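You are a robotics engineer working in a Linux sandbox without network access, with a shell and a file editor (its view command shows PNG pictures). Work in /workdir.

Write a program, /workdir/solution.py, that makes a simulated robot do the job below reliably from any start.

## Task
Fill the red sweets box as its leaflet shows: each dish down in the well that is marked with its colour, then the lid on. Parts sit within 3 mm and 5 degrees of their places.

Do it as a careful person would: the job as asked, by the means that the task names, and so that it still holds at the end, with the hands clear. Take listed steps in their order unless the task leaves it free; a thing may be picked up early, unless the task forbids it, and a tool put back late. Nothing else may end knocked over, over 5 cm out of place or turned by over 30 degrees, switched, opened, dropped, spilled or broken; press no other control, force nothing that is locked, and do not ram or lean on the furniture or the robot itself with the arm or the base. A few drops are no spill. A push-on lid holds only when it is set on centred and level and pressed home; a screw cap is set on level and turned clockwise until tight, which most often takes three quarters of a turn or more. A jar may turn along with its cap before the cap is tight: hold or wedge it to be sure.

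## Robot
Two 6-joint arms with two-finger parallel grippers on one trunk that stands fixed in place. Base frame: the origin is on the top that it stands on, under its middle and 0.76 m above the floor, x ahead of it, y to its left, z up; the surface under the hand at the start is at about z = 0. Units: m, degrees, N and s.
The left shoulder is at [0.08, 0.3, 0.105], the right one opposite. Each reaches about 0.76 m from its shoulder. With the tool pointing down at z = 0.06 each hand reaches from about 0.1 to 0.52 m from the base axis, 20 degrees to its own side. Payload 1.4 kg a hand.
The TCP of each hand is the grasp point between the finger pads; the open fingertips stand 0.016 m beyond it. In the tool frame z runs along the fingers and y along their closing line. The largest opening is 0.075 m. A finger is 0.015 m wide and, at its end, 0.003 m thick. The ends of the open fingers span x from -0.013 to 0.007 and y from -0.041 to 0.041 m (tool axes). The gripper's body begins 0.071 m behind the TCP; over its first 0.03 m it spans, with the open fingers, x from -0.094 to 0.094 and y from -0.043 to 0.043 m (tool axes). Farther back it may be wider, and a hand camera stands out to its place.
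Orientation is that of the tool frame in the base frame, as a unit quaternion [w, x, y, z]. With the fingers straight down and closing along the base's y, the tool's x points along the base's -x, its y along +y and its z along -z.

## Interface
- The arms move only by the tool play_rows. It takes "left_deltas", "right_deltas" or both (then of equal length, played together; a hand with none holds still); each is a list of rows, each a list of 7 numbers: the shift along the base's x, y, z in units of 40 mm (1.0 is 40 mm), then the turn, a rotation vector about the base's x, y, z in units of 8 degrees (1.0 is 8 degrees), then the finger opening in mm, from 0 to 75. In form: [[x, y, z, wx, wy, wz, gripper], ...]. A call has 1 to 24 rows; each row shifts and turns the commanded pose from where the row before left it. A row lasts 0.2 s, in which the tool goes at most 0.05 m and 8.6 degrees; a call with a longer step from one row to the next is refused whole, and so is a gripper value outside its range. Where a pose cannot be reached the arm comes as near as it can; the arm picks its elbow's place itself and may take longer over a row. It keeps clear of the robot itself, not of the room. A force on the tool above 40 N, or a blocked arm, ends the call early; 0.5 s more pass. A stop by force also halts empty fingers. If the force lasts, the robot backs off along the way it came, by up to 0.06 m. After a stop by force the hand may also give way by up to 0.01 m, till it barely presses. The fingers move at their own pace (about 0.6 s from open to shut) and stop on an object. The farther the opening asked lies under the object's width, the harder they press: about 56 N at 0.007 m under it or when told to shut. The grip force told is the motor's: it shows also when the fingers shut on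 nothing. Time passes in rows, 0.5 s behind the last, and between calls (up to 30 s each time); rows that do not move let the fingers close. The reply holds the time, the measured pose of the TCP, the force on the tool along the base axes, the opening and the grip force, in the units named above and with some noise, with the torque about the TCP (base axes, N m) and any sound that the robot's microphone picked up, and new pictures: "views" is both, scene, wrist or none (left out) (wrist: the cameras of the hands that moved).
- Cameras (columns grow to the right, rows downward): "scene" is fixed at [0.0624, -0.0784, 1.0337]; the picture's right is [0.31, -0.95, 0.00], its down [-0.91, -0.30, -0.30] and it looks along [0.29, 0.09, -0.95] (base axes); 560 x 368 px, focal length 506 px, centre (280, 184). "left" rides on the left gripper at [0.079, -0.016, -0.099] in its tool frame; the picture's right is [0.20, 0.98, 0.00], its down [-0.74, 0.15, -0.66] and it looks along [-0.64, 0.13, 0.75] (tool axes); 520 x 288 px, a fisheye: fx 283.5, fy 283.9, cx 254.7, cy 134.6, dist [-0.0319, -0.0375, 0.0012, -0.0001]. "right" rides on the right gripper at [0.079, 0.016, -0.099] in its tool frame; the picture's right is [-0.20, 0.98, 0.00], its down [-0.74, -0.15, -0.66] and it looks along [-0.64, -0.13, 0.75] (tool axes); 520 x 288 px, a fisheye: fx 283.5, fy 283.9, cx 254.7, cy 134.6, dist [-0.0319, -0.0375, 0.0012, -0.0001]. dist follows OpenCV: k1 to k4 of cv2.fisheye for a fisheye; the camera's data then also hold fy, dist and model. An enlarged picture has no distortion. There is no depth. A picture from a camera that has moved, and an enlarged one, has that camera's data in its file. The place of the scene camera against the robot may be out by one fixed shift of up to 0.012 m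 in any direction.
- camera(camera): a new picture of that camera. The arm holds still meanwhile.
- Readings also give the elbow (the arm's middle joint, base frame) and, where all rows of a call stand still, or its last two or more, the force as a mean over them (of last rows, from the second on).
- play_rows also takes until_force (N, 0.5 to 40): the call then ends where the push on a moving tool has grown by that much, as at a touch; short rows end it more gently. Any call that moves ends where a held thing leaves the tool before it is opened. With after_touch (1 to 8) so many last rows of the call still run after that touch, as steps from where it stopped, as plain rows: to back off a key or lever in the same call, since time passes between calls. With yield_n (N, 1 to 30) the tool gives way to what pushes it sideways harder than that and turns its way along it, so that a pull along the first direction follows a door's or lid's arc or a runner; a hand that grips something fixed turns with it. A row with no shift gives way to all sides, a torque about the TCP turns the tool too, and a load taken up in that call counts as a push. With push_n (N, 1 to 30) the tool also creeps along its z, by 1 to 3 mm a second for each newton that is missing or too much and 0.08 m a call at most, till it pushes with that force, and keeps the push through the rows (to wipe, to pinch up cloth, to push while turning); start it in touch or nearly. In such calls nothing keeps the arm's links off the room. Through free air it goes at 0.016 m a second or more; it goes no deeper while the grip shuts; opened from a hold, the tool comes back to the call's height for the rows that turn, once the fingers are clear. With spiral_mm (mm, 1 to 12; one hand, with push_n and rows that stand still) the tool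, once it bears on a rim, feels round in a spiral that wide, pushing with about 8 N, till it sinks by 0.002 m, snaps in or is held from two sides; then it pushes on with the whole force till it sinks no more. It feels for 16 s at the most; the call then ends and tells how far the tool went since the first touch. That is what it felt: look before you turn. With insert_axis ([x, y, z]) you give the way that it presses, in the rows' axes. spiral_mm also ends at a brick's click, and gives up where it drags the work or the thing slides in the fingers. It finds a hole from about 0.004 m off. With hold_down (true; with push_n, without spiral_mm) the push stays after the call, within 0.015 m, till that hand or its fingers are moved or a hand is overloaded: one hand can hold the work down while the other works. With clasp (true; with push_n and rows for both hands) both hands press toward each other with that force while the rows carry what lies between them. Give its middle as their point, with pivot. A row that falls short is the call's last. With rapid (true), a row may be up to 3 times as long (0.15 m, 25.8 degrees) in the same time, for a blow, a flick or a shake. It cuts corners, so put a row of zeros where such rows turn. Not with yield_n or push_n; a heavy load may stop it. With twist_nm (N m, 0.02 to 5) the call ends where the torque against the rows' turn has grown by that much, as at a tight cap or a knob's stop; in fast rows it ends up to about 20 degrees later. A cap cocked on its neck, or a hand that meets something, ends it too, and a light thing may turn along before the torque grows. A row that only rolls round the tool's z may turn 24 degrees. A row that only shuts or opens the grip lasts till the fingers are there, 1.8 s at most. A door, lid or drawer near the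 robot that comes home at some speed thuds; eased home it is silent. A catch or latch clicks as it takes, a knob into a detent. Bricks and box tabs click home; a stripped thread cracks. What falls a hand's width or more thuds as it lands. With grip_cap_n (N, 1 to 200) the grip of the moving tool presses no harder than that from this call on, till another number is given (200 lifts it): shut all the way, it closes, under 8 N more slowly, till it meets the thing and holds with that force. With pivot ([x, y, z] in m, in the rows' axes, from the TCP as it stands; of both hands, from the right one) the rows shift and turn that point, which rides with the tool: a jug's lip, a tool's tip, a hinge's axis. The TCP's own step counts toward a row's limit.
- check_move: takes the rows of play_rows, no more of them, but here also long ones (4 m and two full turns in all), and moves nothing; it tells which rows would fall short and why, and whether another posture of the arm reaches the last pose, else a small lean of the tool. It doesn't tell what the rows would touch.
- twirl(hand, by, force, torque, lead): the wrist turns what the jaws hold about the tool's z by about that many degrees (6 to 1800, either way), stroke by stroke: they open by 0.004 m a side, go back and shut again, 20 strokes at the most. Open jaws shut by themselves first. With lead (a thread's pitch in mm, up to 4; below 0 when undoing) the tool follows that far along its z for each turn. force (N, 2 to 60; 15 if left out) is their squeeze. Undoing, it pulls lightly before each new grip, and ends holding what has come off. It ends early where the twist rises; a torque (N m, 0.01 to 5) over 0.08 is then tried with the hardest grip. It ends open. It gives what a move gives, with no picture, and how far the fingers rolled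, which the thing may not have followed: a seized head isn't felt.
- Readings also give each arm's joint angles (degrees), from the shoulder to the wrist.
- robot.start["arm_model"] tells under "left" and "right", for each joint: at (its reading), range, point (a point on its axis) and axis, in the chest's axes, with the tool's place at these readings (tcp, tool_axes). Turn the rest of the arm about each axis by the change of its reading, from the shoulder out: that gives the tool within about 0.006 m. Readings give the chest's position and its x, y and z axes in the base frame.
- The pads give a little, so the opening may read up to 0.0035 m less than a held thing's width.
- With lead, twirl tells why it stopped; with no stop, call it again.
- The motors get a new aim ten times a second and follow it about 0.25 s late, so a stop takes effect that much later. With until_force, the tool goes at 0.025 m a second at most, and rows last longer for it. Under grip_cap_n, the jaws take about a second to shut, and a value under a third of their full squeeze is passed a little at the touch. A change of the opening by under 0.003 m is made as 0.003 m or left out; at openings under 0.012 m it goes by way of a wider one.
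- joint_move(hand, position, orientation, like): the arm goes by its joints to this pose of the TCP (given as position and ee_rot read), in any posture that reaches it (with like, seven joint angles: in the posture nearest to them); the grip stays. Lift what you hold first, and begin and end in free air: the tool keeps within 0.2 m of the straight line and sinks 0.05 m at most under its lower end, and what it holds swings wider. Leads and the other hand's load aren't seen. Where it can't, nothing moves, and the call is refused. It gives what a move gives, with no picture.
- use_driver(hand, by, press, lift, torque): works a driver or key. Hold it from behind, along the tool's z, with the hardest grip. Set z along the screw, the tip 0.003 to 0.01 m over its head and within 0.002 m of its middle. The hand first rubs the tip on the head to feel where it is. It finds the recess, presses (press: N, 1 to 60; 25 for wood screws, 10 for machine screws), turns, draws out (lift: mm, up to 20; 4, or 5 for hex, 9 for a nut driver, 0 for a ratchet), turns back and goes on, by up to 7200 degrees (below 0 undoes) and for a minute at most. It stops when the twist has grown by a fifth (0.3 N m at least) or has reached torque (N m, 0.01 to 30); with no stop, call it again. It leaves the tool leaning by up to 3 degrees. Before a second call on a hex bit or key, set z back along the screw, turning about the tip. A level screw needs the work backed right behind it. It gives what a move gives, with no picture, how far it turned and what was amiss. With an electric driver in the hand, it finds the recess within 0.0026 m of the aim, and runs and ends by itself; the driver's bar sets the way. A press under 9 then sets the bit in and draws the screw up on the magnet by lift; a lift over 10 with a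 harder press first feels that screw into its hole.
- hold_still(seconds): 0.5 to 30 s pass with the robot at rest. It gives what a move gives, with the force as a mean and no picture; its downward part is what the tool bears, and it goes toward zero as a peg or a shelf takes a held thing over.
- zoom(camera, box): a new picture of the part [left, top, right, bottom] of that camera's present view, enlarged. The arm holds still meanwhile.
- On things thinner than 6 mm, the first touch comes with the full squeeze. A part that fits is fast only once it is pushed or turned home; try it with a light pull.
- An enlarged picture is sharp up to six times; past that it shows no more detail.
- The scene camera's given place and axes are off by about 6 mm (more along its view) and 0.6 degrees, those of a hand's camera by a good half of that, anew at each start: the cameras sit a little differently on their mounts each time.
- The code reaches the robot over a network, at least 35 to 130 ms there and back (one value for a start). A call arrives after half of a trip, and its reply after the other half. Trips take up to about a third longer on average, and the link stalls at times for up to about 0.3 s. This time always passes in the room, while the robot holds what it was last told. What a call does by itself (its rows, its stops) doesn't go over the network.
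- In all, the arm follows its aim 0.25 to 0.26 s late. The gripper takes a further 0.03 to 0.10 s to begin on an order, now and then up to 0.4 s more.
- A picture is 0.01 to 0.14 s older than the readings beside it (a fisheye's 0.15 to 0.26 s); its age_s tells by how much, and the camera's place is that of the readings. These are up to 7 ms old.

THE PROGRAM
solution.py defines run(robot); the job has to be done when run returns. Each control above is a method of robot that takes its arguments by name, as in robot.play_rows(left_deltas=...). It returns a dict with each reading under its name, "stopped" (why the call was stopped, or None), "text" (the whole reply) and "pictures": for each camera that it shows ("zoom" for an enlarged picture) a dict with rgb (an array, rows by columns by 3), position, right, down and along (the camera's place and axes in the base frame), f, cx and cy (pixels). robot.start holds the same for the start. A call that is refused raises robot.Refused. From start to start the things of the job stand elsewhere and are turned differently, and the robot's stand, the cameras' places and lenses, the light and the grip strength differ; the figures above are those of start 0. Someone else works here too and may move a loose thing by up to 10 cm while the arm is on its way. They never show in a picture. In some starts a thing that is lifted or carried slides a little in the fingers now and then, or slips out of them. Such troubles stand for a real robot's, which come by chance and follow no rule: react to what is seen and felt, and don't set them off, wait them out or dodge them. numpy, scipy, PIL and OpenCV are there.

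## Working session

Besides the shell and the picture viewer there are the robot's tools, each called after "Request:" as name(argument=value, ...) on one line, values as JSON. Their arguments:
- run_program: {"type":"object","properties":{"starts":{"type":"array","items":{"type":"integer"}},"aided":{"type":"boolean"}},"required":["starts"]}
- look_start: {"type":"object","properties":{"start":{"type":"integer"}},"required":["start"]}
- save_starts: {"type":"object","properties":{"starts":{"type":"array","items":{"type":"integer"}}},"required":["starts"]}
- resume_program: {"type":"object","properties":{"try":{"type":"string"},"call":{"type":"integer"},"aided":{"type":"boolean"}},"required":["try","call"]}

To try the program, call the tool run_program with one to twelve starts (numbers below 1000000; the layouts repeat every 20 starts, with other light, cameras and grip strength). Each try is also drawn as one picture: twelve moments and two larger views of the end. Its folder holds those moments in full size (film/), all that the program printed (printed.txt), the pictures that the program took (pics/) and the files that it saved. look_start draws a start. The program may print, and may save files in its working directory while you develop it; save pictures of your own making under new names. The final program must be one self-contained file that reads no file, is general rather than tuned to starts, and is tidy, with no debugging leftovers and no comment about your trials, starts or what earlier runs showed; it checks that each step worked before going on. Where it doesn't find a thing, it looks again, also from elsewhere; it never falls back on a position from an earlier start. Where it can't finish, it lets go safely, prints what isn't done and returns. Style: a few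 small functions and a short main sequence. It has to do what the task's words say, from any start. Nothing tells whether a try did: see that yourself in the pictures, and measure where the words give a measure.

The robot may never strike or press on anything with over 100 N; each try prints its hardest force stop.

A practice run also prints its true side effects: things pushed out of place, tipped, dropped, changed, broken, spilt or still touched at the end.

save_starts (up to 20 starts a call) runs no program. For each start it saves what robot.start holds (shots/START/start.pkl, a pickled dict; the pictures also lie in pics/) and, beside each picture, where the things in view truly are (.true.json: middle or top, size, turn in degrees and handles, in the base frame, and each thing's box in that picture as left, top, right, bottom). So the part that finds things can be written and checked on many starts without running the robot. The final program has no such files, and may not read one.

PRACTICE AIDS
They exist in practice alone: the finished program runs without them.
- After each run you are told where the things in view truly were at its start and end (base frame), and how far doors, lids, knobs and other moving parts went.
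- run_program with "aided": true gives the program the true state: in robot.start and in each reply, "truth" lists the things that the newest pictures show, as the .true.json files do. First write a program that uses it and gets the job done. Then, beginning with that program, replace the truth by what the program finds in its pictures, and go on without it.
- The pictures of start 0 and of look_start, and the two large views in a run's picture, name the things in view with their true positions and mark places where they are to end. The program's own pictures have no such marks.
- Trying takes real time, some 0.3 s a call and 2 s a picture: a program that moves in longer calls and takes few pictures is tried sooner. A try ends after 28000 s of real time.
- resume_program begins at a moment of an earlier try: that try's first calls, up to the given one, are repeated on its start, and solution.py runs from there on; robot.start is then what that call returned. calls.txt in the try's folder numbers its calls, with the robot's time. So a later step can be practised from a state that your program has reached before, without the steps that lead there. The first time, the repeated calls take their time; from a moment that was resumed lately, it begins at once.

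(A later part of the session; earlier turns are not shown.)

```bash
cd /workdir; sed -n 330,760p dev/sol.py
```

```text
class Hand:
    """One arm. Its pose is the reading, corrected by what its camera has shown of the table's slope and height."""

    def __init__(self, robot, name, side):
        self.robot, self.name, self.side = robot, name, side
        self.base, self.skew, self.sag = np.array([0.06, 0.3 * side]), np.zeros(3), 0.0
        self.opening, self.levelled = 75.0, False
        self.note(robot.start)
        self.camera = inv(self.pose) @ View(robot.start["pictures"][name]).pose

    def note(self, reply):
        turn = Rotation.from_quat(np.roll(reply[f"{self.name}_ee_rot"], -1)).as_rotvec(degrees=True)
        self.pose = self.corrected(frame(reply[f"{self.name}_position"], turn))
        self.gap = reply[f"{self.name}_opening"]

    def bearing(self, points):
        return np.arctan2(points[..., 1] - self.base[1], points[..., 0] - self.base[0])

    def corrected(self, poses, way=1):
        """True poses from readings, or the other way (-1). The skew turns along with the arm."""
        slope = (self.skew[0] + 1j * self.skew[1]) * np.exp(1j * self.bearing(poses[..., :3, 3])).ravel()
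        turn = Rotation.from_rotvec(way * np.c_[slope.real, slope.imag, 0 * slope.real]).as_matrix()
        poses = poses.copy()
        poses[..., :3, :3] = turn.reshape(poses[..., :3, :3].shape) @ poses[..., :3, :3]
        poses[..., 2, 3] += way * self.sag
        return poses

    def level(self, seen):
        """Corrects the hand's pose by a thing that stands on the table. Gives the thing's corrected pose."""
        reading, relative = self.corrected(self.pose, -1), inv(self.pose) @ seen
        self.skew += np.cross(seen[:3, 2], (0, 0, 1)) @ spot(yaw=np.degrees(self.bearing(reading[:3, 3])))[:3, :3]
        self.sag -= (self.corrected(reading) @ relative)[2, 3]
        self.pose, self.levelled = self.corrected(reading), True
        return self.pose @ relative

    def joints(self, poses):
        """The arm's bearing, the elbow's bend, the wrist's pitch and the roll at these tool poses."""
        x, y, z, tcp = np.moveaxis(self.corrected(poses, -1)[..., :3, :], -1, 0)
        wrist = tcp - 0.044 * x - 0.1663 * z
        bearing = self.bearing(wrist)
        x_out, y_out, z_out = (a[..., 0] * np.cos(bearing) + a[..., 1] * np.sin(bearing) for a in (x, y, z))
        pitch = np.arctan2(z_out, z[..., 2]) % (2 * np.pi)
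        out = norm(wrist[..., :2] - self.base, axis=-1) - 0.02 - 0.074 * np.sin(pitch)
        up = wrist[..., 2] - 0.105 - 0.074 * np.cos(pitch)
        bend = np.arccos(np.clip((out ** 2 + up ** 2 - 0.264 ** 2 - 0.2522 ** 2) / (2 * 0.264 * 0.2522), -1, 1))
        forearm = np.arctan2(out, up) - np.arctan2(0.2522 * np.sin(bend), 0.264 + 0.2522 * np.cos(bend)) + bend + 0.24
        roll = np.arctan2(*(a_out * np.cos(pitch) - a[..., 2] * np.sin(pitch) for a, a_out in ((y, y_out), (x, x_out))))
        return np.degrees([bearing, bend, pitch - forearm, roll])

    def slack(self, poses):
        """What the joint nearest to its end has to spare at these tool poses."""
        _, bend, pitch, roll = self.joints(poses)
        return np.min([(bend - 15) / 3, 88 - pitch, (118 - np.abs(roll)) / 2], axis=0)

    def route(self, goal, height):
        """Poses that lead up to the height, across clear of the arm's base and the leaflet, and down to the goal."""
        start = self.pose
        spin = (self.joints(goal) - self.joints(start))[[0, 3]].sum()
        lean = turn_of(spot(yaw=-spin) @ goal @ inv(start))
        count = int(max(abs(spin) / 15, norm(goal[:3, 3] - start[:3, 3]) / 0.04)) + 2
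        poses = [spot(z=max(0.0, min(height - start[2, 3], 0.08))) @ start]
        for share in np.linspace(0, 1, count):
            pose = spot(yaw=share * spin) @ frame(turn=share * lean) @ start
            out = np.minimum(start[:2, 3] + share * (goal[:2, 3] - start[:2, 3]), (0.43, 1)) - self.base
            for radius in np.arange(max(norm(out), 0.2), 0.19, -0.01):
                pose[:3, 3] = (*(self.base + out * radius / norm(out)), height)
                if self.slack(pose) > 2:
                    break
            poses.append(pose)
        return [*poses, goal]

    def rows(self, poses, stride, swing):
        rows = []
        for a, b in zip([self.pose, *poses], poses):
            shift, turn = b[:3, 3] - a[:3, 3], turn_of(self.corrected(b, -1) @ inv(self.corrected(a, -1)))
            count = int(max(norm(shift) / stride, norm(turn) / swing)) + 1
            rows += [[*map(float, np.r_[shift / 0.04, turn / 8] / count), self.opening]] * count
        return rows

    def play(self, rows, **limits):
        self.note(self.robot.play_rows(**{f"{self.name}_deltas": rows}, views="none", **limits))

    def move(self, poses, **limits):
        rows = self.rows(poses, 0.03, 8)
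        for first in range(0, len(rows), 24):
            self.play(rows[first:first + 24], **limits)

    def travel(self, goal, height=0.125):
        """Goes to the goal; by way of the height, unless the goal is near. Tells whether it got there."""
        for _ in range(3):
            self.move([goal] if apart(self.pose, goal) < 0.04 else self.route(goal, height))
            if apart(self.pose, goal) < 0.012:
                return True
        return False

    def could_reach(self, above, goal):
        """Asks the robot whether the arm keeps clear of itself on coming down to the goal."""
        poses = [*self.route(above, 0.125)[::-1][:-1:2][::-1], goal]
        return "fall short" not in self.robot.check_move(**{f"{self.name}_deltas": self.rows(poses, 9, 999)})["text"]

    def set_fingers(self, opening):
        self.opening = float(opening)
        self.play([[0.0] * 6 + [self.opening]] * 3)

    def park(self):
        goal = spot(0.12, 0.45 * self.side, 0.14, 70 * self.side) @ DOWN
        if apart(self.pose, goal) > 0.03:
            self.travel(goal, 0.14)

    def look(self):
        view = View(self.robot.camera(camera=self.name)["pictures"][self.name])
        view.pose = self.pose @ self.camera
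        view.screens = [(FINGER, self.pose @ np.diag([1, side, 1, 1]) @ spot(y=self.gap / 2)) for side in (1, -1)]
        return view

    def find_camera(self):
        """Corrects the camera's place on the gripper by where it sees the open fingers."""
        view, upright = self.look(), frame(turn=(90, 0, 0))
        view.screens = []
        lines = [edges([MM * np.array(path)], MM * y * self.side, DARK) for y, path in FINGER_LINES]
        fingers = Shape(None, None, None, np.vstack(lines))
        fits = [fit(view, fingers, self.pose @ upright @ spot(x, 0, z), (0.004,) * 3 + (0.3,) * 3, (8, 6, 4, 3, 2, 1.5, 1))
                for x in (-0.004, 0, 0.004) for z in (-0.004, 0, 0.004)]
        share, pose = max(fits, key=lambda f: f[0])
        if share > 0.5:
            self.camera[:3, 3] -= (inv(self.pose) @ pose)[:3, 3]


# ---------------------------------------------------------------- the job

Way = namedtuple("Way", "hand grasp goal direct")

# Points of the gripper that must stay clear of other things, in the tool frame.
PROBES = MM * np.array([(x, side * y, z) for side in (1, -1) for x, y, z in (
    (0, 37, 14), (-20, 36, -4), (-33, 36, -20), (-90, 25, -75), (-45, 43, -71), (45, 43, -71), (94, 30, -75))])


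class Job:
    def __init__(self, robot):
        self.robot = robot
        self.hands = [Hand(robot, "left", 1), Hand(robot, "right", -1)]
        self.box = Part("box", BOX)
        self.dishes = [Part(name, MIDDLE_DISH if name == "pink" else OUTER_DISH) for name in COLOURS]
        self.lid = Part("lid", LID, spot(z=FLOOR))
        self.scene_shift = np.zeros(3)

    def loose(self):
        return [part for part in (self.box, *self.dishes, self.lid) if part.rest is None]

    def settle(self, part, rest):
        """Notes where a part sits in the box. The box is known by the rims of the dishes in it, too."""
        part.rest = rest
        rims, screens = [BOX.edges], []
        for inside in (d for d in self.dishes if d.rest is not None):
            rim = inside.shape.edges[inside.shape.edges[:, 2] > 0]
            rim[:, :3], rim[:, 3:5] = carried(inside.rest, rim[:, :3]), rim[:, 3:5] @ inside.rest[:2, :2].T
            rims.append(rim.round(6))
            screens += [planes @ inv(inside.rest) for planes in inside.shape.screens]
        self.box.shape = BOX._replace(edges=np.vstack(rims), screens=screens)

    def crowded(self, part, points, margin):
        """Which of the sets of points come within the margin of a thing other than the part."""
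        hit = np.zeros(points.shape[:-2], bool)
        for thing in (self.box, *self.dishes, self.lid):
            pose = thing.pose if thing.rest is None else self.box.pose @ thing.rest
            if thing is not part and pose is not None:
                planes = prism(thing.shape.outline, -1, thing.shape.height) @ inv(pose)
                hit |= (points @ planes[:, :3].T + planes[:, 3] < margin).all(axis=-1).any(axis=-1)
        return hit


def scene_views(job):
    """Enlarged pictures that cover the work area, each with the place that it looks at."""
    whole = View(job.robot.camera(camera="scene")["pictures"]["scene"])
    for x, y in np.mgrid[0.2:0.46:2j, -0.34:0.38:4j].reshape(2, -1).T:
        pixels = whole.pixels(np.mgrid[x - 0.19:x + 0.19:2j, y - 0.19:y + 0.19:2j, 0:0.06:2j].reshape(3, -1).T)
        low, high = np.maximum(pixels.min(axis=0), 0), np.minimum(pixels.max(axis=0), whole.rgb.shape[1::-1])
        if np.all(high - low > 40):
            view = View(job.robot.zoom(camera="scene", box=[int(v) for v in (*low, *high)])["pictures"]["zoom"])
            view.pose[:3, 3] += job.scene_shift
            yield view, spot(x, y)


def lookouts(job):
    """Ever more thorough rounds of views: with the arms aside, with the arms ahead, and from the hands."""
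    for hand in job.hands:
        hand.park()
    yield scene_views(job)
    for hand in job.hands:
        hand.travel(spot(0.36, 0.34 * hand.side, 0.15) @ DOWN, 0.15)
    yield scene_views(job)
    for hand, other in (job.hands, job.hands[::-1]):
        other.park()
        for radius, lean in ((0.2, 15), (0.33, 0)):
            for bearing in np.arange(-75, 40, 28) * hand.side:
                place = spot(*hand.base, 0, bearing) @ spot(radius + 0.05)
                hand.travel(place @ frame((-0.05, 0, 0.15), (0, lean, 0)) @ DOWN, 0.15)
                yield [(hand.look(), place)]


def survey(job):
    """Looks for the loose parts whose places are not known."""
    missing = [part for part in job.loose() if part.pose is None]
    for views in lookouts(job) if missing else ():
        best = dict.fromkeys(missing, 0.65)
        for view, place in views:
            for shape in {id(part.shape): part.shape for part in missing}.values():
                for share, pose in sightings(view, shape, place, 0.14, 180, 6 if shape is OUTER_DISH else 2):
                    for part in missing:
                        if part.shape is shape and share > best[part] and is_it(view, part, pose):
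                            best[part], part.pose = share, levelled(pose)
        missing = [part for part in missing if part.pose is None]
        if not missing:
            break


def study_box(job, hand):
    """Looks down on the box: levels the hand's readings by it, and reads which well has which colour."""
    box = job.box
    job.hands[hand.side > 0].park()
    for back in (0.03, 0.06, 0.0):
        place = spot(*box.pose[:2, 3], 0, np.degrees(hand.bearing(box.pose[:3, 3])))
        hand.travel(place @ frame((-back, 0, 0.14), (0, -10, 0)) @ DOWN, 0.14)
        view, before = hand.look(), box.pose
        if not sight(view, box, [(0.05, 10, 4, 0.01, 4), (0.13, 30, 6, 0.01, 4)]):
            continue
        marks = np.array([view.colour(box.pose @ well, 0.004) for well in WELLS])
        box.pose = hand.level(box.pose)
        shift = box.pose[:3, 3] - before[:3, 3]
        if not job.scene_shift.any() and norm(shift) < 0.035:
            job.scene_shift = shift
            for part in job.loose()[1:]:
                part.pose = None if part.pose is None else frame(shift) @ part.pose
        if job.dishes[0].seat is not None:
            return True
        misses = norm(MARKS[:6, None] - marks[:6], axis=-1).clip(0, 0.6)
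        _, wells = linear_sum_assignment(misses)
        if np.sum(misses[range(6), wells] < 0.35) >= 5:
            for part, well in zip(job.dishes, (*wells, 6)):
                part.seat = WELLS[well]
            return True
    return False


def grasps(shape):
    """The tool poses, in the part's frame, at which it can be held, and how awkward each is."""
    if shape is LID:
        yaws = [(yaw, 0) for yaw in range(0, 360, 15)]
    else:
        yaws = [(yaw, askew) for yaw in range(90, 450, min(shape.symmetry, 180)) for askew in (0, -15, 15)]
    leans = np.array([-40, -30, -20, -10, 0, 10, 20, 30])
    poses = [spot(0, 0, shape.grip[0], yaw + askew) @ DOWN @ frame(turn=(0, -lean, 0)) @ frame(-PAD)
             for yaw, askew in yaws for lean in leans]
    return np.array(poses), np.array([(lean / 15) ** 2 + abs(askew) for _, askew in yaws for lean in leans])


def trouble(job, hand, part, poses, holds):
    """For each pose of the part and each grasp: how hard it is on the hand to come down to it; endless if it can't."""
    tools = np.reshape(poses, (-1, 1, 4, 4)) @ holds
    above = tools.copy()
    above[..., 2, 3] = (CLEAR + 0.01 * (part is job.lid)) + holds[:, 2, 3]
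    slack = np.minimum(hand.slack(tools), hand.slack(above))
    probes = PROBES @ tools[..., :3, :3].swapaxes(-1, -2) + tools[..., None, :3, 3]
    cramped = job.crowded(part, probes, 0.002) | (probes[..., 2].min(axis=-1) < 0.008)
    return np.where(slack > 1.5, 12 / slack.clip(1.5, 12), np.inf) + 30 * cramped


def free_spots(job, part):
    spots = [spot(x, y, 0, yaw) for x in np.arange(0.14, 0.43, 0.035) for y in np.arange(-0.35, 0.4, 0.05)
             for yaw in range(0, part.shape.symmetry, 30)
             if min(np.hypot(x - 0.06, abs(y) - 0.3) - 0.05, np.hypot(x, y)) > 0.14]
    corners = np.c_[part.shape.outline, np.zeros(len(part.shape.outline))]
    points = np.vstack([corners, (corners[1:] + corners[:-1]) / 2, corners / 2])
    return np.array(spots)[~job.crowded(part, np.array([carried(s, points) for s in spots]), 0.02)]


def plan(job, part, former=None):
    """The easiest way to the part's seat or, if no one grasp gets it there, to a free spot from where one does."""
    holds, awkward = grasps(part.shape)
    seats = np.array([part.seat @ spot(yaw=yaw) for yaw in range(0, 360, part.shape.symmetry)])
    spots = free_spots(job, part)
    goals = np.concatenate([job.box.pose @ seats, spots])
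    put = {hand: trouble(job, hand, part, goals, holds) + awkward for hand in job.hands}
    onward = np.min([(put[hand] + put[hand][:len(seats)].min(axis=0)).min(axis=1) for hand in job.hands], axis=0) + 6
    onward[:len(seats)] = 0
    effort = onward + np.array([10 * apart(part.pose, goal) for goal in goals])
    ways = []
    for hand in job.hands:
        costs = trouble(job, hand, part, part.pose, holds) + put[hand] + effort[:, None]
        for hold, cost, goal in zip(holds, costs.min(axis=0), costs.argmin(axis=0)):
            way = Way(hand, hold, seats[goal], True) if goal < len(seats) else Way(hand, hold, goals[goal], False)
            ways.append((cost - 1.5 * bool(former and former.hand is hand and np.allclose(former.grasp, hold)), way))
    for cost, way in sorted(ways, key=lambda w: w[0]):
        tool = part.pose @ way.grasp
        if cost < np.inf and way.hand.could_reach(spot(z=CLEAR) @ tool, tool):
            return way
    return None


def steer(hand, aim, tolerance):
    """Looks and moves in turn until the tool is at the pose that aim() gives. Tells whether it got there."""
    for attempt in range(7):
        target = aim()
        if target is None or apart(hand.pose, target) < tolerance * (1 + attempt // 4):
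            return target is not None
        hand.move([target], **({"until_force": 15} if target[2, 3] < hand.pose[2, 3] - 0.008 else {}))
    return False


def approach(job, part):
    """Brings an open hand above the part, following it if it has been moved. Gives the way to go on by."""
    way = None
    for _ in range(4):
        way = plan(job, part, way)
        if way is None:
            return None
        hand, before = way.hand, part.pose
        if not hand.levelled:
            if not study_box(job, hand):
                return None
            continue
        job.hands[hand.side > 0].park()
        hand.opening = 68.0
        above = spot(z=CLEAR) @ part.pose @ way.grasp
        hand.travel(above)
        if not sight(hand.look(), part, [(0.035, 15), (0.13, 180, 6)]):
            return None
        if apart(hand.pose, above) < 0.012 and apart(before, part.pose) < 0.015:
            return way
    return None


def grip(part, way):
    """Lowers the hand round the part and shuts it. Tells whether it holds the part."""
    hand = way.hand

    def aim():
        return part.pose @ spot(z=0.03) @ way.grasp if sight(hand.look(), part, [(0.015, 10)]) else None

    if not steer(hand, aim, 2 * MM):
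        return False
    hand.move([spot(z=-0.03) @ hand.pose], until_force=12)
    hand.set_fingers(0)
    return abs(hand.gap - part.shape.grip[1]) < 0.008


def watch_load(hand, part, view):
    """Finds the held part in the view, where it screens what lies behind it. Tells whether it is still held."""
    part.pose = hand.pose @ hand.load
    if hand.gap < 0.6 * part.shape.grip[1] or not sight(view, part, [(0.01, 10), (0.02, 20, 4, 0.01, 10)]):
        return False
    hand.load = inv(hand.pose) @ part.pose
    view.screens += [(planes, part.pose) for planes in part.shape.screens]
    return True


def lower_into_box(job, part, way):
    """Steers the held part down into its seat. Tells whether it is seen to be down."""
    hand, box = way.hand, job.box

    def aim(height):
        view = hand.look()
        if watch_load(hand, part, view) and sight(view, box, [(0.02, 8), (0.13, 30, 6)]):
            return box.pose @ way.goal @ spot(z=height) @ inv(hand.load)
        return None

    for heights in ((0.05, 0.038, 0.016), (0.016,), (0.016,)):
        if not all(steer(hand, lambda: aim(height), (0.7 if height < 0.02 else 1.5) * MM) for height in heights):
            return False
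        hand.move([spot(z=-0.018) @ hand.pose], until_force=10)
        if aim(0) is not None and seated(job, part):
            return True
    return False


def seated(job, part):
    off = inv(job.box.pose @ part.seat) @ part.pose
    return abs(off[2, 3]) < 0.004 and norm(off[:2, 3]) < 0.0045 and tilt_of(off) < 3


def let_go(hand, part):
    hand.set_fingers(1000 * part.shape.grip[1] + 9)
    hand.move([spot(z=0.05) @ hand.pose])


def set_down(hand, part, place):
    """Puts the held part on the table."""
    hand.travel(spot(z=CLEAR) @ place @ inv(hand.load), CLEAR + inv(hand.load)[2, 3])
    hand.move([spot(z=0.01) @ place @ inv(hand.load)])
    hand.move([spot(z=-0.003) @ place @ inv(hand.load)], until_force=8)
    let_go(hand, part)
    part.pose = place


def bring(job, part):
    """Takes the part to its seat, or one leg of the way there."""
    way = approach(job, part)
    if way is None:
        part.pose = None
        return
    hand, origin = way.hand, part.pose
    if not grip(part, way):
        let_go(hand, part)
        return
    hand.load = inv(hand.pose) @ part.pose
    height = CLEAR + 0.01 * (part is job.lid) + way.grasp[2, 3]
    hand.move([spot(z=height - hand.pose[2, 3]) @ hand.pose])
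    if not watch_load(hand, part, hand.look()):
        let_go(hand, part)
        return
    if not way.direct:
        set_down(hand, part, way.goal)
        return
    above = job.box.pose @ way.goal @ inv(hand.load)
    hand.travel(spot(z=height - above[2, 3]) @ above, height)
    if not lower_into_box(job, part, way):
        hand.move([spot(z=height - hand.pose[2, 3]) @ hand.pose])
        set_down(hand, part, levelled(origin))
        return
    let_go(hand, part)
    view = hand.look()
    if sight(view, part, [(0.01, 10)]):
        view.screens += [(planes, part.pose) for planes in part.shape.screens]
        if sight(view, job.box, [(0.01, 5)]) and seated(job, part):
            job.settle(part, levelled(inv(job.box.pose) @ part.pose, FLOOR))


def run(robot):
    job = Job(robot)
```

```bash
cd /workdir; cat dev/shim.py dev/build.sh dev/ov.py dev/ev.py; ls; ls runs
```

```text
# ======================= dev shim =======================
import pickle as _pk, time as _time, sys as _sys, traceback as _tb
np.set_printoptions(precision=1, suppress=True, linewidth=200)
_S = dict(n=0, log=None, truth={}, t=0, rec=[], job=None, depth=0, fits=[])
_NAMES = {'red': 'melon seed dish', 'white': 'coconut dish', 'orange': 'kumquat dish', 'green': 'winter melon dish', 'yellow': 'ginger dish',
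          'brown': 'tamarind dish', 'pink': 'lotus seed dish', 'lid': 'sweets box lid', 'box': 'sweets box base'}
def _L(*a):
    print('  ' * _S['depth'] + f"[{_S['n']} {_S['t']:.0f}s]", *a, file=_S['log'], flush=True)
def _P(T):
    if T is None: return 'None'
    l = levelled(T); t = turn_of(inv(l) @ T)
    return f"({T[0,3]*1e3:.1f},{T[1,3]*1e3:.1f},{T[2,3]*1e3:.1f} yaw {turn_of(l)[2]:.1f} tilt {t[0]:.1f},{t[1]:.1f})"
class _Robot:
    def __init__(s, r): s._r = r; s.start = r.start; s.Refused = r.Refused; _S['rec'].append(('start', {}, r.start))
    def __getattr__(s, name):
        def call(**k):
            r = getattr(s._r, name)(**k); _S['n'] += 1; _S['t'] = r.get('time_s', _S['t'])
            _S['rec'].append((name, k, r))
            for t in (r.get('truth') or []): _S['truth'][t['name']] = t
            if name == 'play_rows':
                h = 'left' if 'left_deltas' in k else 'right'; rows = np.array(k[h + '_deltas'])
                extra = [l for l in r['text'].split('\n') if not any(l.startswith(p) for p in ('left_', 'right_', 'time_s', 'chest', 'left joints', 'right joints', 'truth'))]
                _L(h, len(rows), 'rows d', rows[:, :3].sum(0) * 40, rows[:, 3:6].sum(0) * 8, '->', np.array(r[h + '_position']) * 1e3, 'F', r[h + '_force'], 'gap', r[h + '_opening'],
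                   {a: b for a, b in k.items() if a not in (h + '_deltas', 'views')} or '', r['stopped'] or '', *extra)
            return r
        return call
def _wrap(name, show):
    f = globals()[name]
    def g(*a, **k):
        if show(a, None, True) is not None: _L('>', name, show(a, None, True))
        _S['depth'] += 1
        try: r = f(*a, **k)
        finally: _S['depth'] -= 1
        if show(a, r, False) is not None: _L('<', name, show(a, r, False))
        return r
    globals()[name] = g
_fit0 = fit
def fit(view, shape, pose, *a, **k):
    r = _fit0(view, shape, pose, *a, **k); _S['fits'].append(r[0]); return r
_sight0 = sight
def sight(view, part, *a, **k):
    _S['fits'] = []; before = part.pose
    ok = _sight0(view, part, *a, **k)
    t = _S['truth'].get(_NAMES[part.name]); job = _S['job']
    rel = ''
    if part is job.box and _S.get('last') is not None and _S['last'][0] is view and _S['last'][1].seat is not None:
        p = _S['last'][1]; o = inv(part.pose @ p.seat) @ p.pose
        rel = 'REL ' + _P(o)
    _S['last'] = (view, part)
    _L('sight', part.name, ok, _P(part.pose), 'shares', ' '.join(f'{s:.2f}' for s in _S['fits']), rel, (t['centre'], t['yaw'] + 90, t['tilt']) if t else '')
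    _S['rec'].append(('sight', dict(n=_S['n'], name=part.name, ok=ok, before=before, pose=part.pose, shape=tuple(part.shape), vpose=view.pose, screens=list(view.screens)), view.picture))
    return ok
def _way(w):
    if w is None: return 'None'
    return f"{w.hand.name} direct={w.direct} grasp yaw {turn_of(levelled(w.grasp @ inv(DOWN)))[2]:.0f} lean {np.degrees(np.arcsin(w.grasp[2,0])):.0f} goal {_P(w.goal)}"
_wrap('plan', lambda a, r, pre: None if pre else _way(r))
_wrap('survey', lambda a, r, pre: None if pre or _S.get('sv') == _S['n'] else ' '.join(f'{p.name}{_P(p.pose)}' for p in a[0].loose()))
_wrap('study_box', lambda a, r, pre: a[1].name if pre else (r, np.degrees(a[1].skew), a[1].sag * 1e3, a[1].camera[:3, 3] * 1e3, a[0].scene_shift * 1e3, [turn_of(d.seat)[2].round() if d.seat is not None else None for d in a[0].dishes]))
_wrap('bring', lambda a, r, pre: a[1].name if pre else (a[1].name, _P(a[1].rest if a[1].rest is None else inv(a[1].seat) @ a[1].rest)))
for _n in ('grip', 'lower_into_box', 'set_down', 'steer'):
    _wrap(_n, lambda a, r, pre: '' if pre else str(r))
_init0 = Job.__init__
def _init(self, robot): _init0(self, robot); _S['job'] = self
Job.__init__ = _init
_run0 = run
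def run(robot):
    _S['log'] = open('log.txt', 'w'); t0 = _time.process_time()
    try: _run0(_Robot(robot))
    except Exception: _L(_tb.format_exc()); print(_tb.format_exc()[-600:])
    finally:
        _L('cpu', _time.process_time() - t0)
        _pk.dump(_S['rec'], open('rec.pkl', 'wb'))
#!/bin/bash
cd /workdir
if [ "$1" = final ]; then cp dev/sol.py solution.py; else cat dev/sol.py dev/shim.py > solution.py; fi
python3 -c "import solution" && echo built $1
import sys,pickle,glob
sys.path.insert(0,'/workdir/dev')
from sol import *
import sol
np.set_printoptions(precision=1,suppress=True,linewidth=200)
def P(T):
    l = levelled(T); t = turn_of(inv(l) @ T)
    return f"({T[0,3]*1e3:.1f},{T[1,3]*1e3:.1f},{T[2,3]*1e3:.1f} yaw {turn_of(l)[2]:.1f} tilt {t[0]:.1f},{t[1]:.1f})"
def load(run):
    return pickle.load(open(glob.glob(f'/workdir/runs/{run}')[-1]+'/rec.pkl','rb'))
def mkview(k,pic):
    v=View(pic); v.pose=k['vpose']; v.screens=k['screens']; return v
def canvas(v,k): return cv2.resize(v.picture['rgb'][:,:,::-1],None,fx=k,fy=k,interpolation=cv2.INTER_CUBIC)
def dots(im,uv,k,col,r=1):
    for p in (uv+.5)*k-.5: cv2.circle(im,tuple(np.round(p*16).astype(int).tolist()),int(r*16),col,-1,cv2.LINE_AA,4)
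def show(im,v,shape,pose,k,r=1.2):
    pts,out,ch,fac,vg=visible_edges(v,shape,pose)
    if len(pts)==0: return im
    off,ac,sc=edge_offsets(v,pose,pts,out,ch,MM+vg[:,2])
    good=np.abs(off-np.clip(np.nanmedian(off),-1,1))<1.3*(np.maximum(.3*MM*sc,.6)+vg[:,2]*sc*.6)
    uv=v.pixels(carried(pose,pts))
    dots(im,uv[good],k,(255,255,0),r); dots(im,uv[~good&~fac],k,(255,0,255),r); dots(im,uv[~good&fac],k,(255,0,0),r)
    return im
def sheet(ims,cols,path='/workdir/tmp/a.png'):
    h=max(i.shape[0] for i in ims); w=max(i.shape[1] for i in ims)
    ims=[cv2.copyMakeBorder(i,0,h-i.shape[0],0,w-i.shape[1],0) for i in ims]
    while len(ims)%cols: ims.append(ims[0]*0)
    cv2.imwrite(path,np.vstack([np.hstack(ims[i:i+cols]) for i in range(0,len(ims),cols)]))
if __name__=='__main__':
    rec=load(sys.argv[1]); k=float(sys.argv[2]); ims=[]
    for n in map(int,sys.argv[3:]):
        im=None
        for name,a,pic in rec:
            if name=='sight' and a['n']==n:
                v=mkview(a,pic)
                if im is None: im=canvas(v,k)
                show(im,v,Shape(*a['shape']),a['pose'],k,1.2 if k>1.4 else .8)
        if im is None:
            r=[r for name,a,r in rec if name!='sight'][n]; im=canvas(View(list(r['pictures'].values())[0]),k)
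        cv2.putText(im,str(n),(5,20),0,.7,(0,255,255),2); ims.append(im)
    sheet(ims,max(1,int(1600/(520*k))))
from ov import *
NAMES = {'red': 'melon seed dish', 'white': 'coconut dish', 'orange': 'kumquat dish', 'green': 'winter melon dish', 'yellow': 'ginger dish','brown': 'tamarind dish', 'pink': 'lotus seed dish', 'lid': 'sweets box lid', 'box': 'sweets box base'}
def shape_of(n): return sol.LID if n=='lid' else sol.MIDDLE_DISH if n=='pink' else sol.OUTER_DISH
def tpose(t,n):
    h={'lid':.0405,'pink':.023,'box':.011}.get(n,.015)
    return spot(*t['centre'][:2],t['centre'][2]-h,t['yaw']+90)
def dataset(runs):
    D=[]
    for run in runs:
        rec=load(run); truth={}; last=None
        for name,a,r in rec:
            if name!='sight':
                for t in r.get('truth') or []: truth[t['name']]=t
                if name=='play_rows': gaps={h:r[h+'_opening'] for h in ('left','right')}
                continue
            if a['name']=='box' and last and last[0]['n']==a['n'] and last[0]['name']!='box' and a['ok']:
                p=last[0]['name']; T={n:tpose(truth[f],n) for n,f in NAMES.items() if f in truth}
                if p not in T or 'box' not in T: continue
                inside={n:inv(T['box'])@T[n] for n in T if n not in ('box',p,'lid') and norm((T[n]-T['box'])[:2,3])<.08 and T[n][2,3]<.015}
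                D.append(dict(run=run,n=a['n'],part=p,pic=r,vpose=a['vpose'],fingers=last[0]['screens'][:2],dish=last[0]['pose'],box=a['pose'],T=T,inside=inside,tilt=truth[NAMES[p]]['tilt'],held=min(gaps.values())<.06))
            last=(a,r)
    return D
class J: pass
def composite(inside):
    j=J(); j.box=Part('box',sol.BOX); j.dishes=[Part(n,shape_of(n)) for n in inside]
    for d in j.dishes: Job.settle(j,d,levelled(inside[d.name],FLOOR))
    return j.box.shape
def evaluate(D,bd=(.005,.005,.002,1,1,3),dd=(.005,.005,.005,3,3,3),verbose=False,nominal=False):
    R=[]
    for d in D:
        v=View(d['pic']); v.pose=d['vpose']; v.screens=list(d['fingers']); S=shape_of(d['part'])
        ins=d['inside']
        if nominal: ins={n:min(WELLS,key=lambda w:norm(w[:2,3]-p[:2,3])) for n,p in ins.items()}
        B=composite(ins)
        v.screens+=[(pl,d['box']) for pl in B.screens]
        s1,p1=sol.fit(v,S,d['dish'],dd)
        v.screens=list(d['fingers'])+[(pl,p1) for pl in S.screens]
        s2,p2=sol.fit(v,B,levelled(d['box']),bd)
        rel=inv(p2)@p1; tr=inv(d['T']['box'])@d['T'][d['part']]; old=inv(d['box'])@d['dish']
        e=lambda rel:[*(rel[:3,3]-tr[:3,3])*1e3,(turn_of(levelled(inv(tr)@rel))[2]+30)%60-30,tilt_of(rel)]
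        R.append([*e(rel),s1,s2,p2[2,3]*1e3,tilt_of(p2),*e(old)]); d['p1'],d['p2'],d['B']=p1,p2,B
        if verbose: print(d['run'],d['n'],d['part'],d['held'],f"z{tr[2,3]*1e3:.0f}",np.array(R[-1][:5]),f'{s1:.2f} {s2:.2f}',np.array(R[-1][7:9]),'old',np.array(R[-1][9:]))
    R=np.array(R); rms=np.sqrt((R**2).mean(0))
    print(f'rms xy {np.hypot(rms[0],rms[1]):.2f} max {np.hypot(R[:,0],R[:,1]).max():.2f} z {rms[2]:.2f} max {np.abs(R[:,2]).max():.1f} yaw {rms[3]:.2f} | old xy {np.hypot(rms[9],rms[10]):.2f} z {rms[11]:.2f} | shares min {R[:,5].min():.2f} {R[:,6].min():.2f} mean {R[:,5].mean():.2f} {R[:,6].mean():.2f}')
    return R
dev
pics
runs
shots
solution.py
start0
tmp
002_start1
003_start6
004_start6
005_start0
005_start14
005_start3
005_start8
006_start1
007_start4
008_start1
008_start5
009_start1
```

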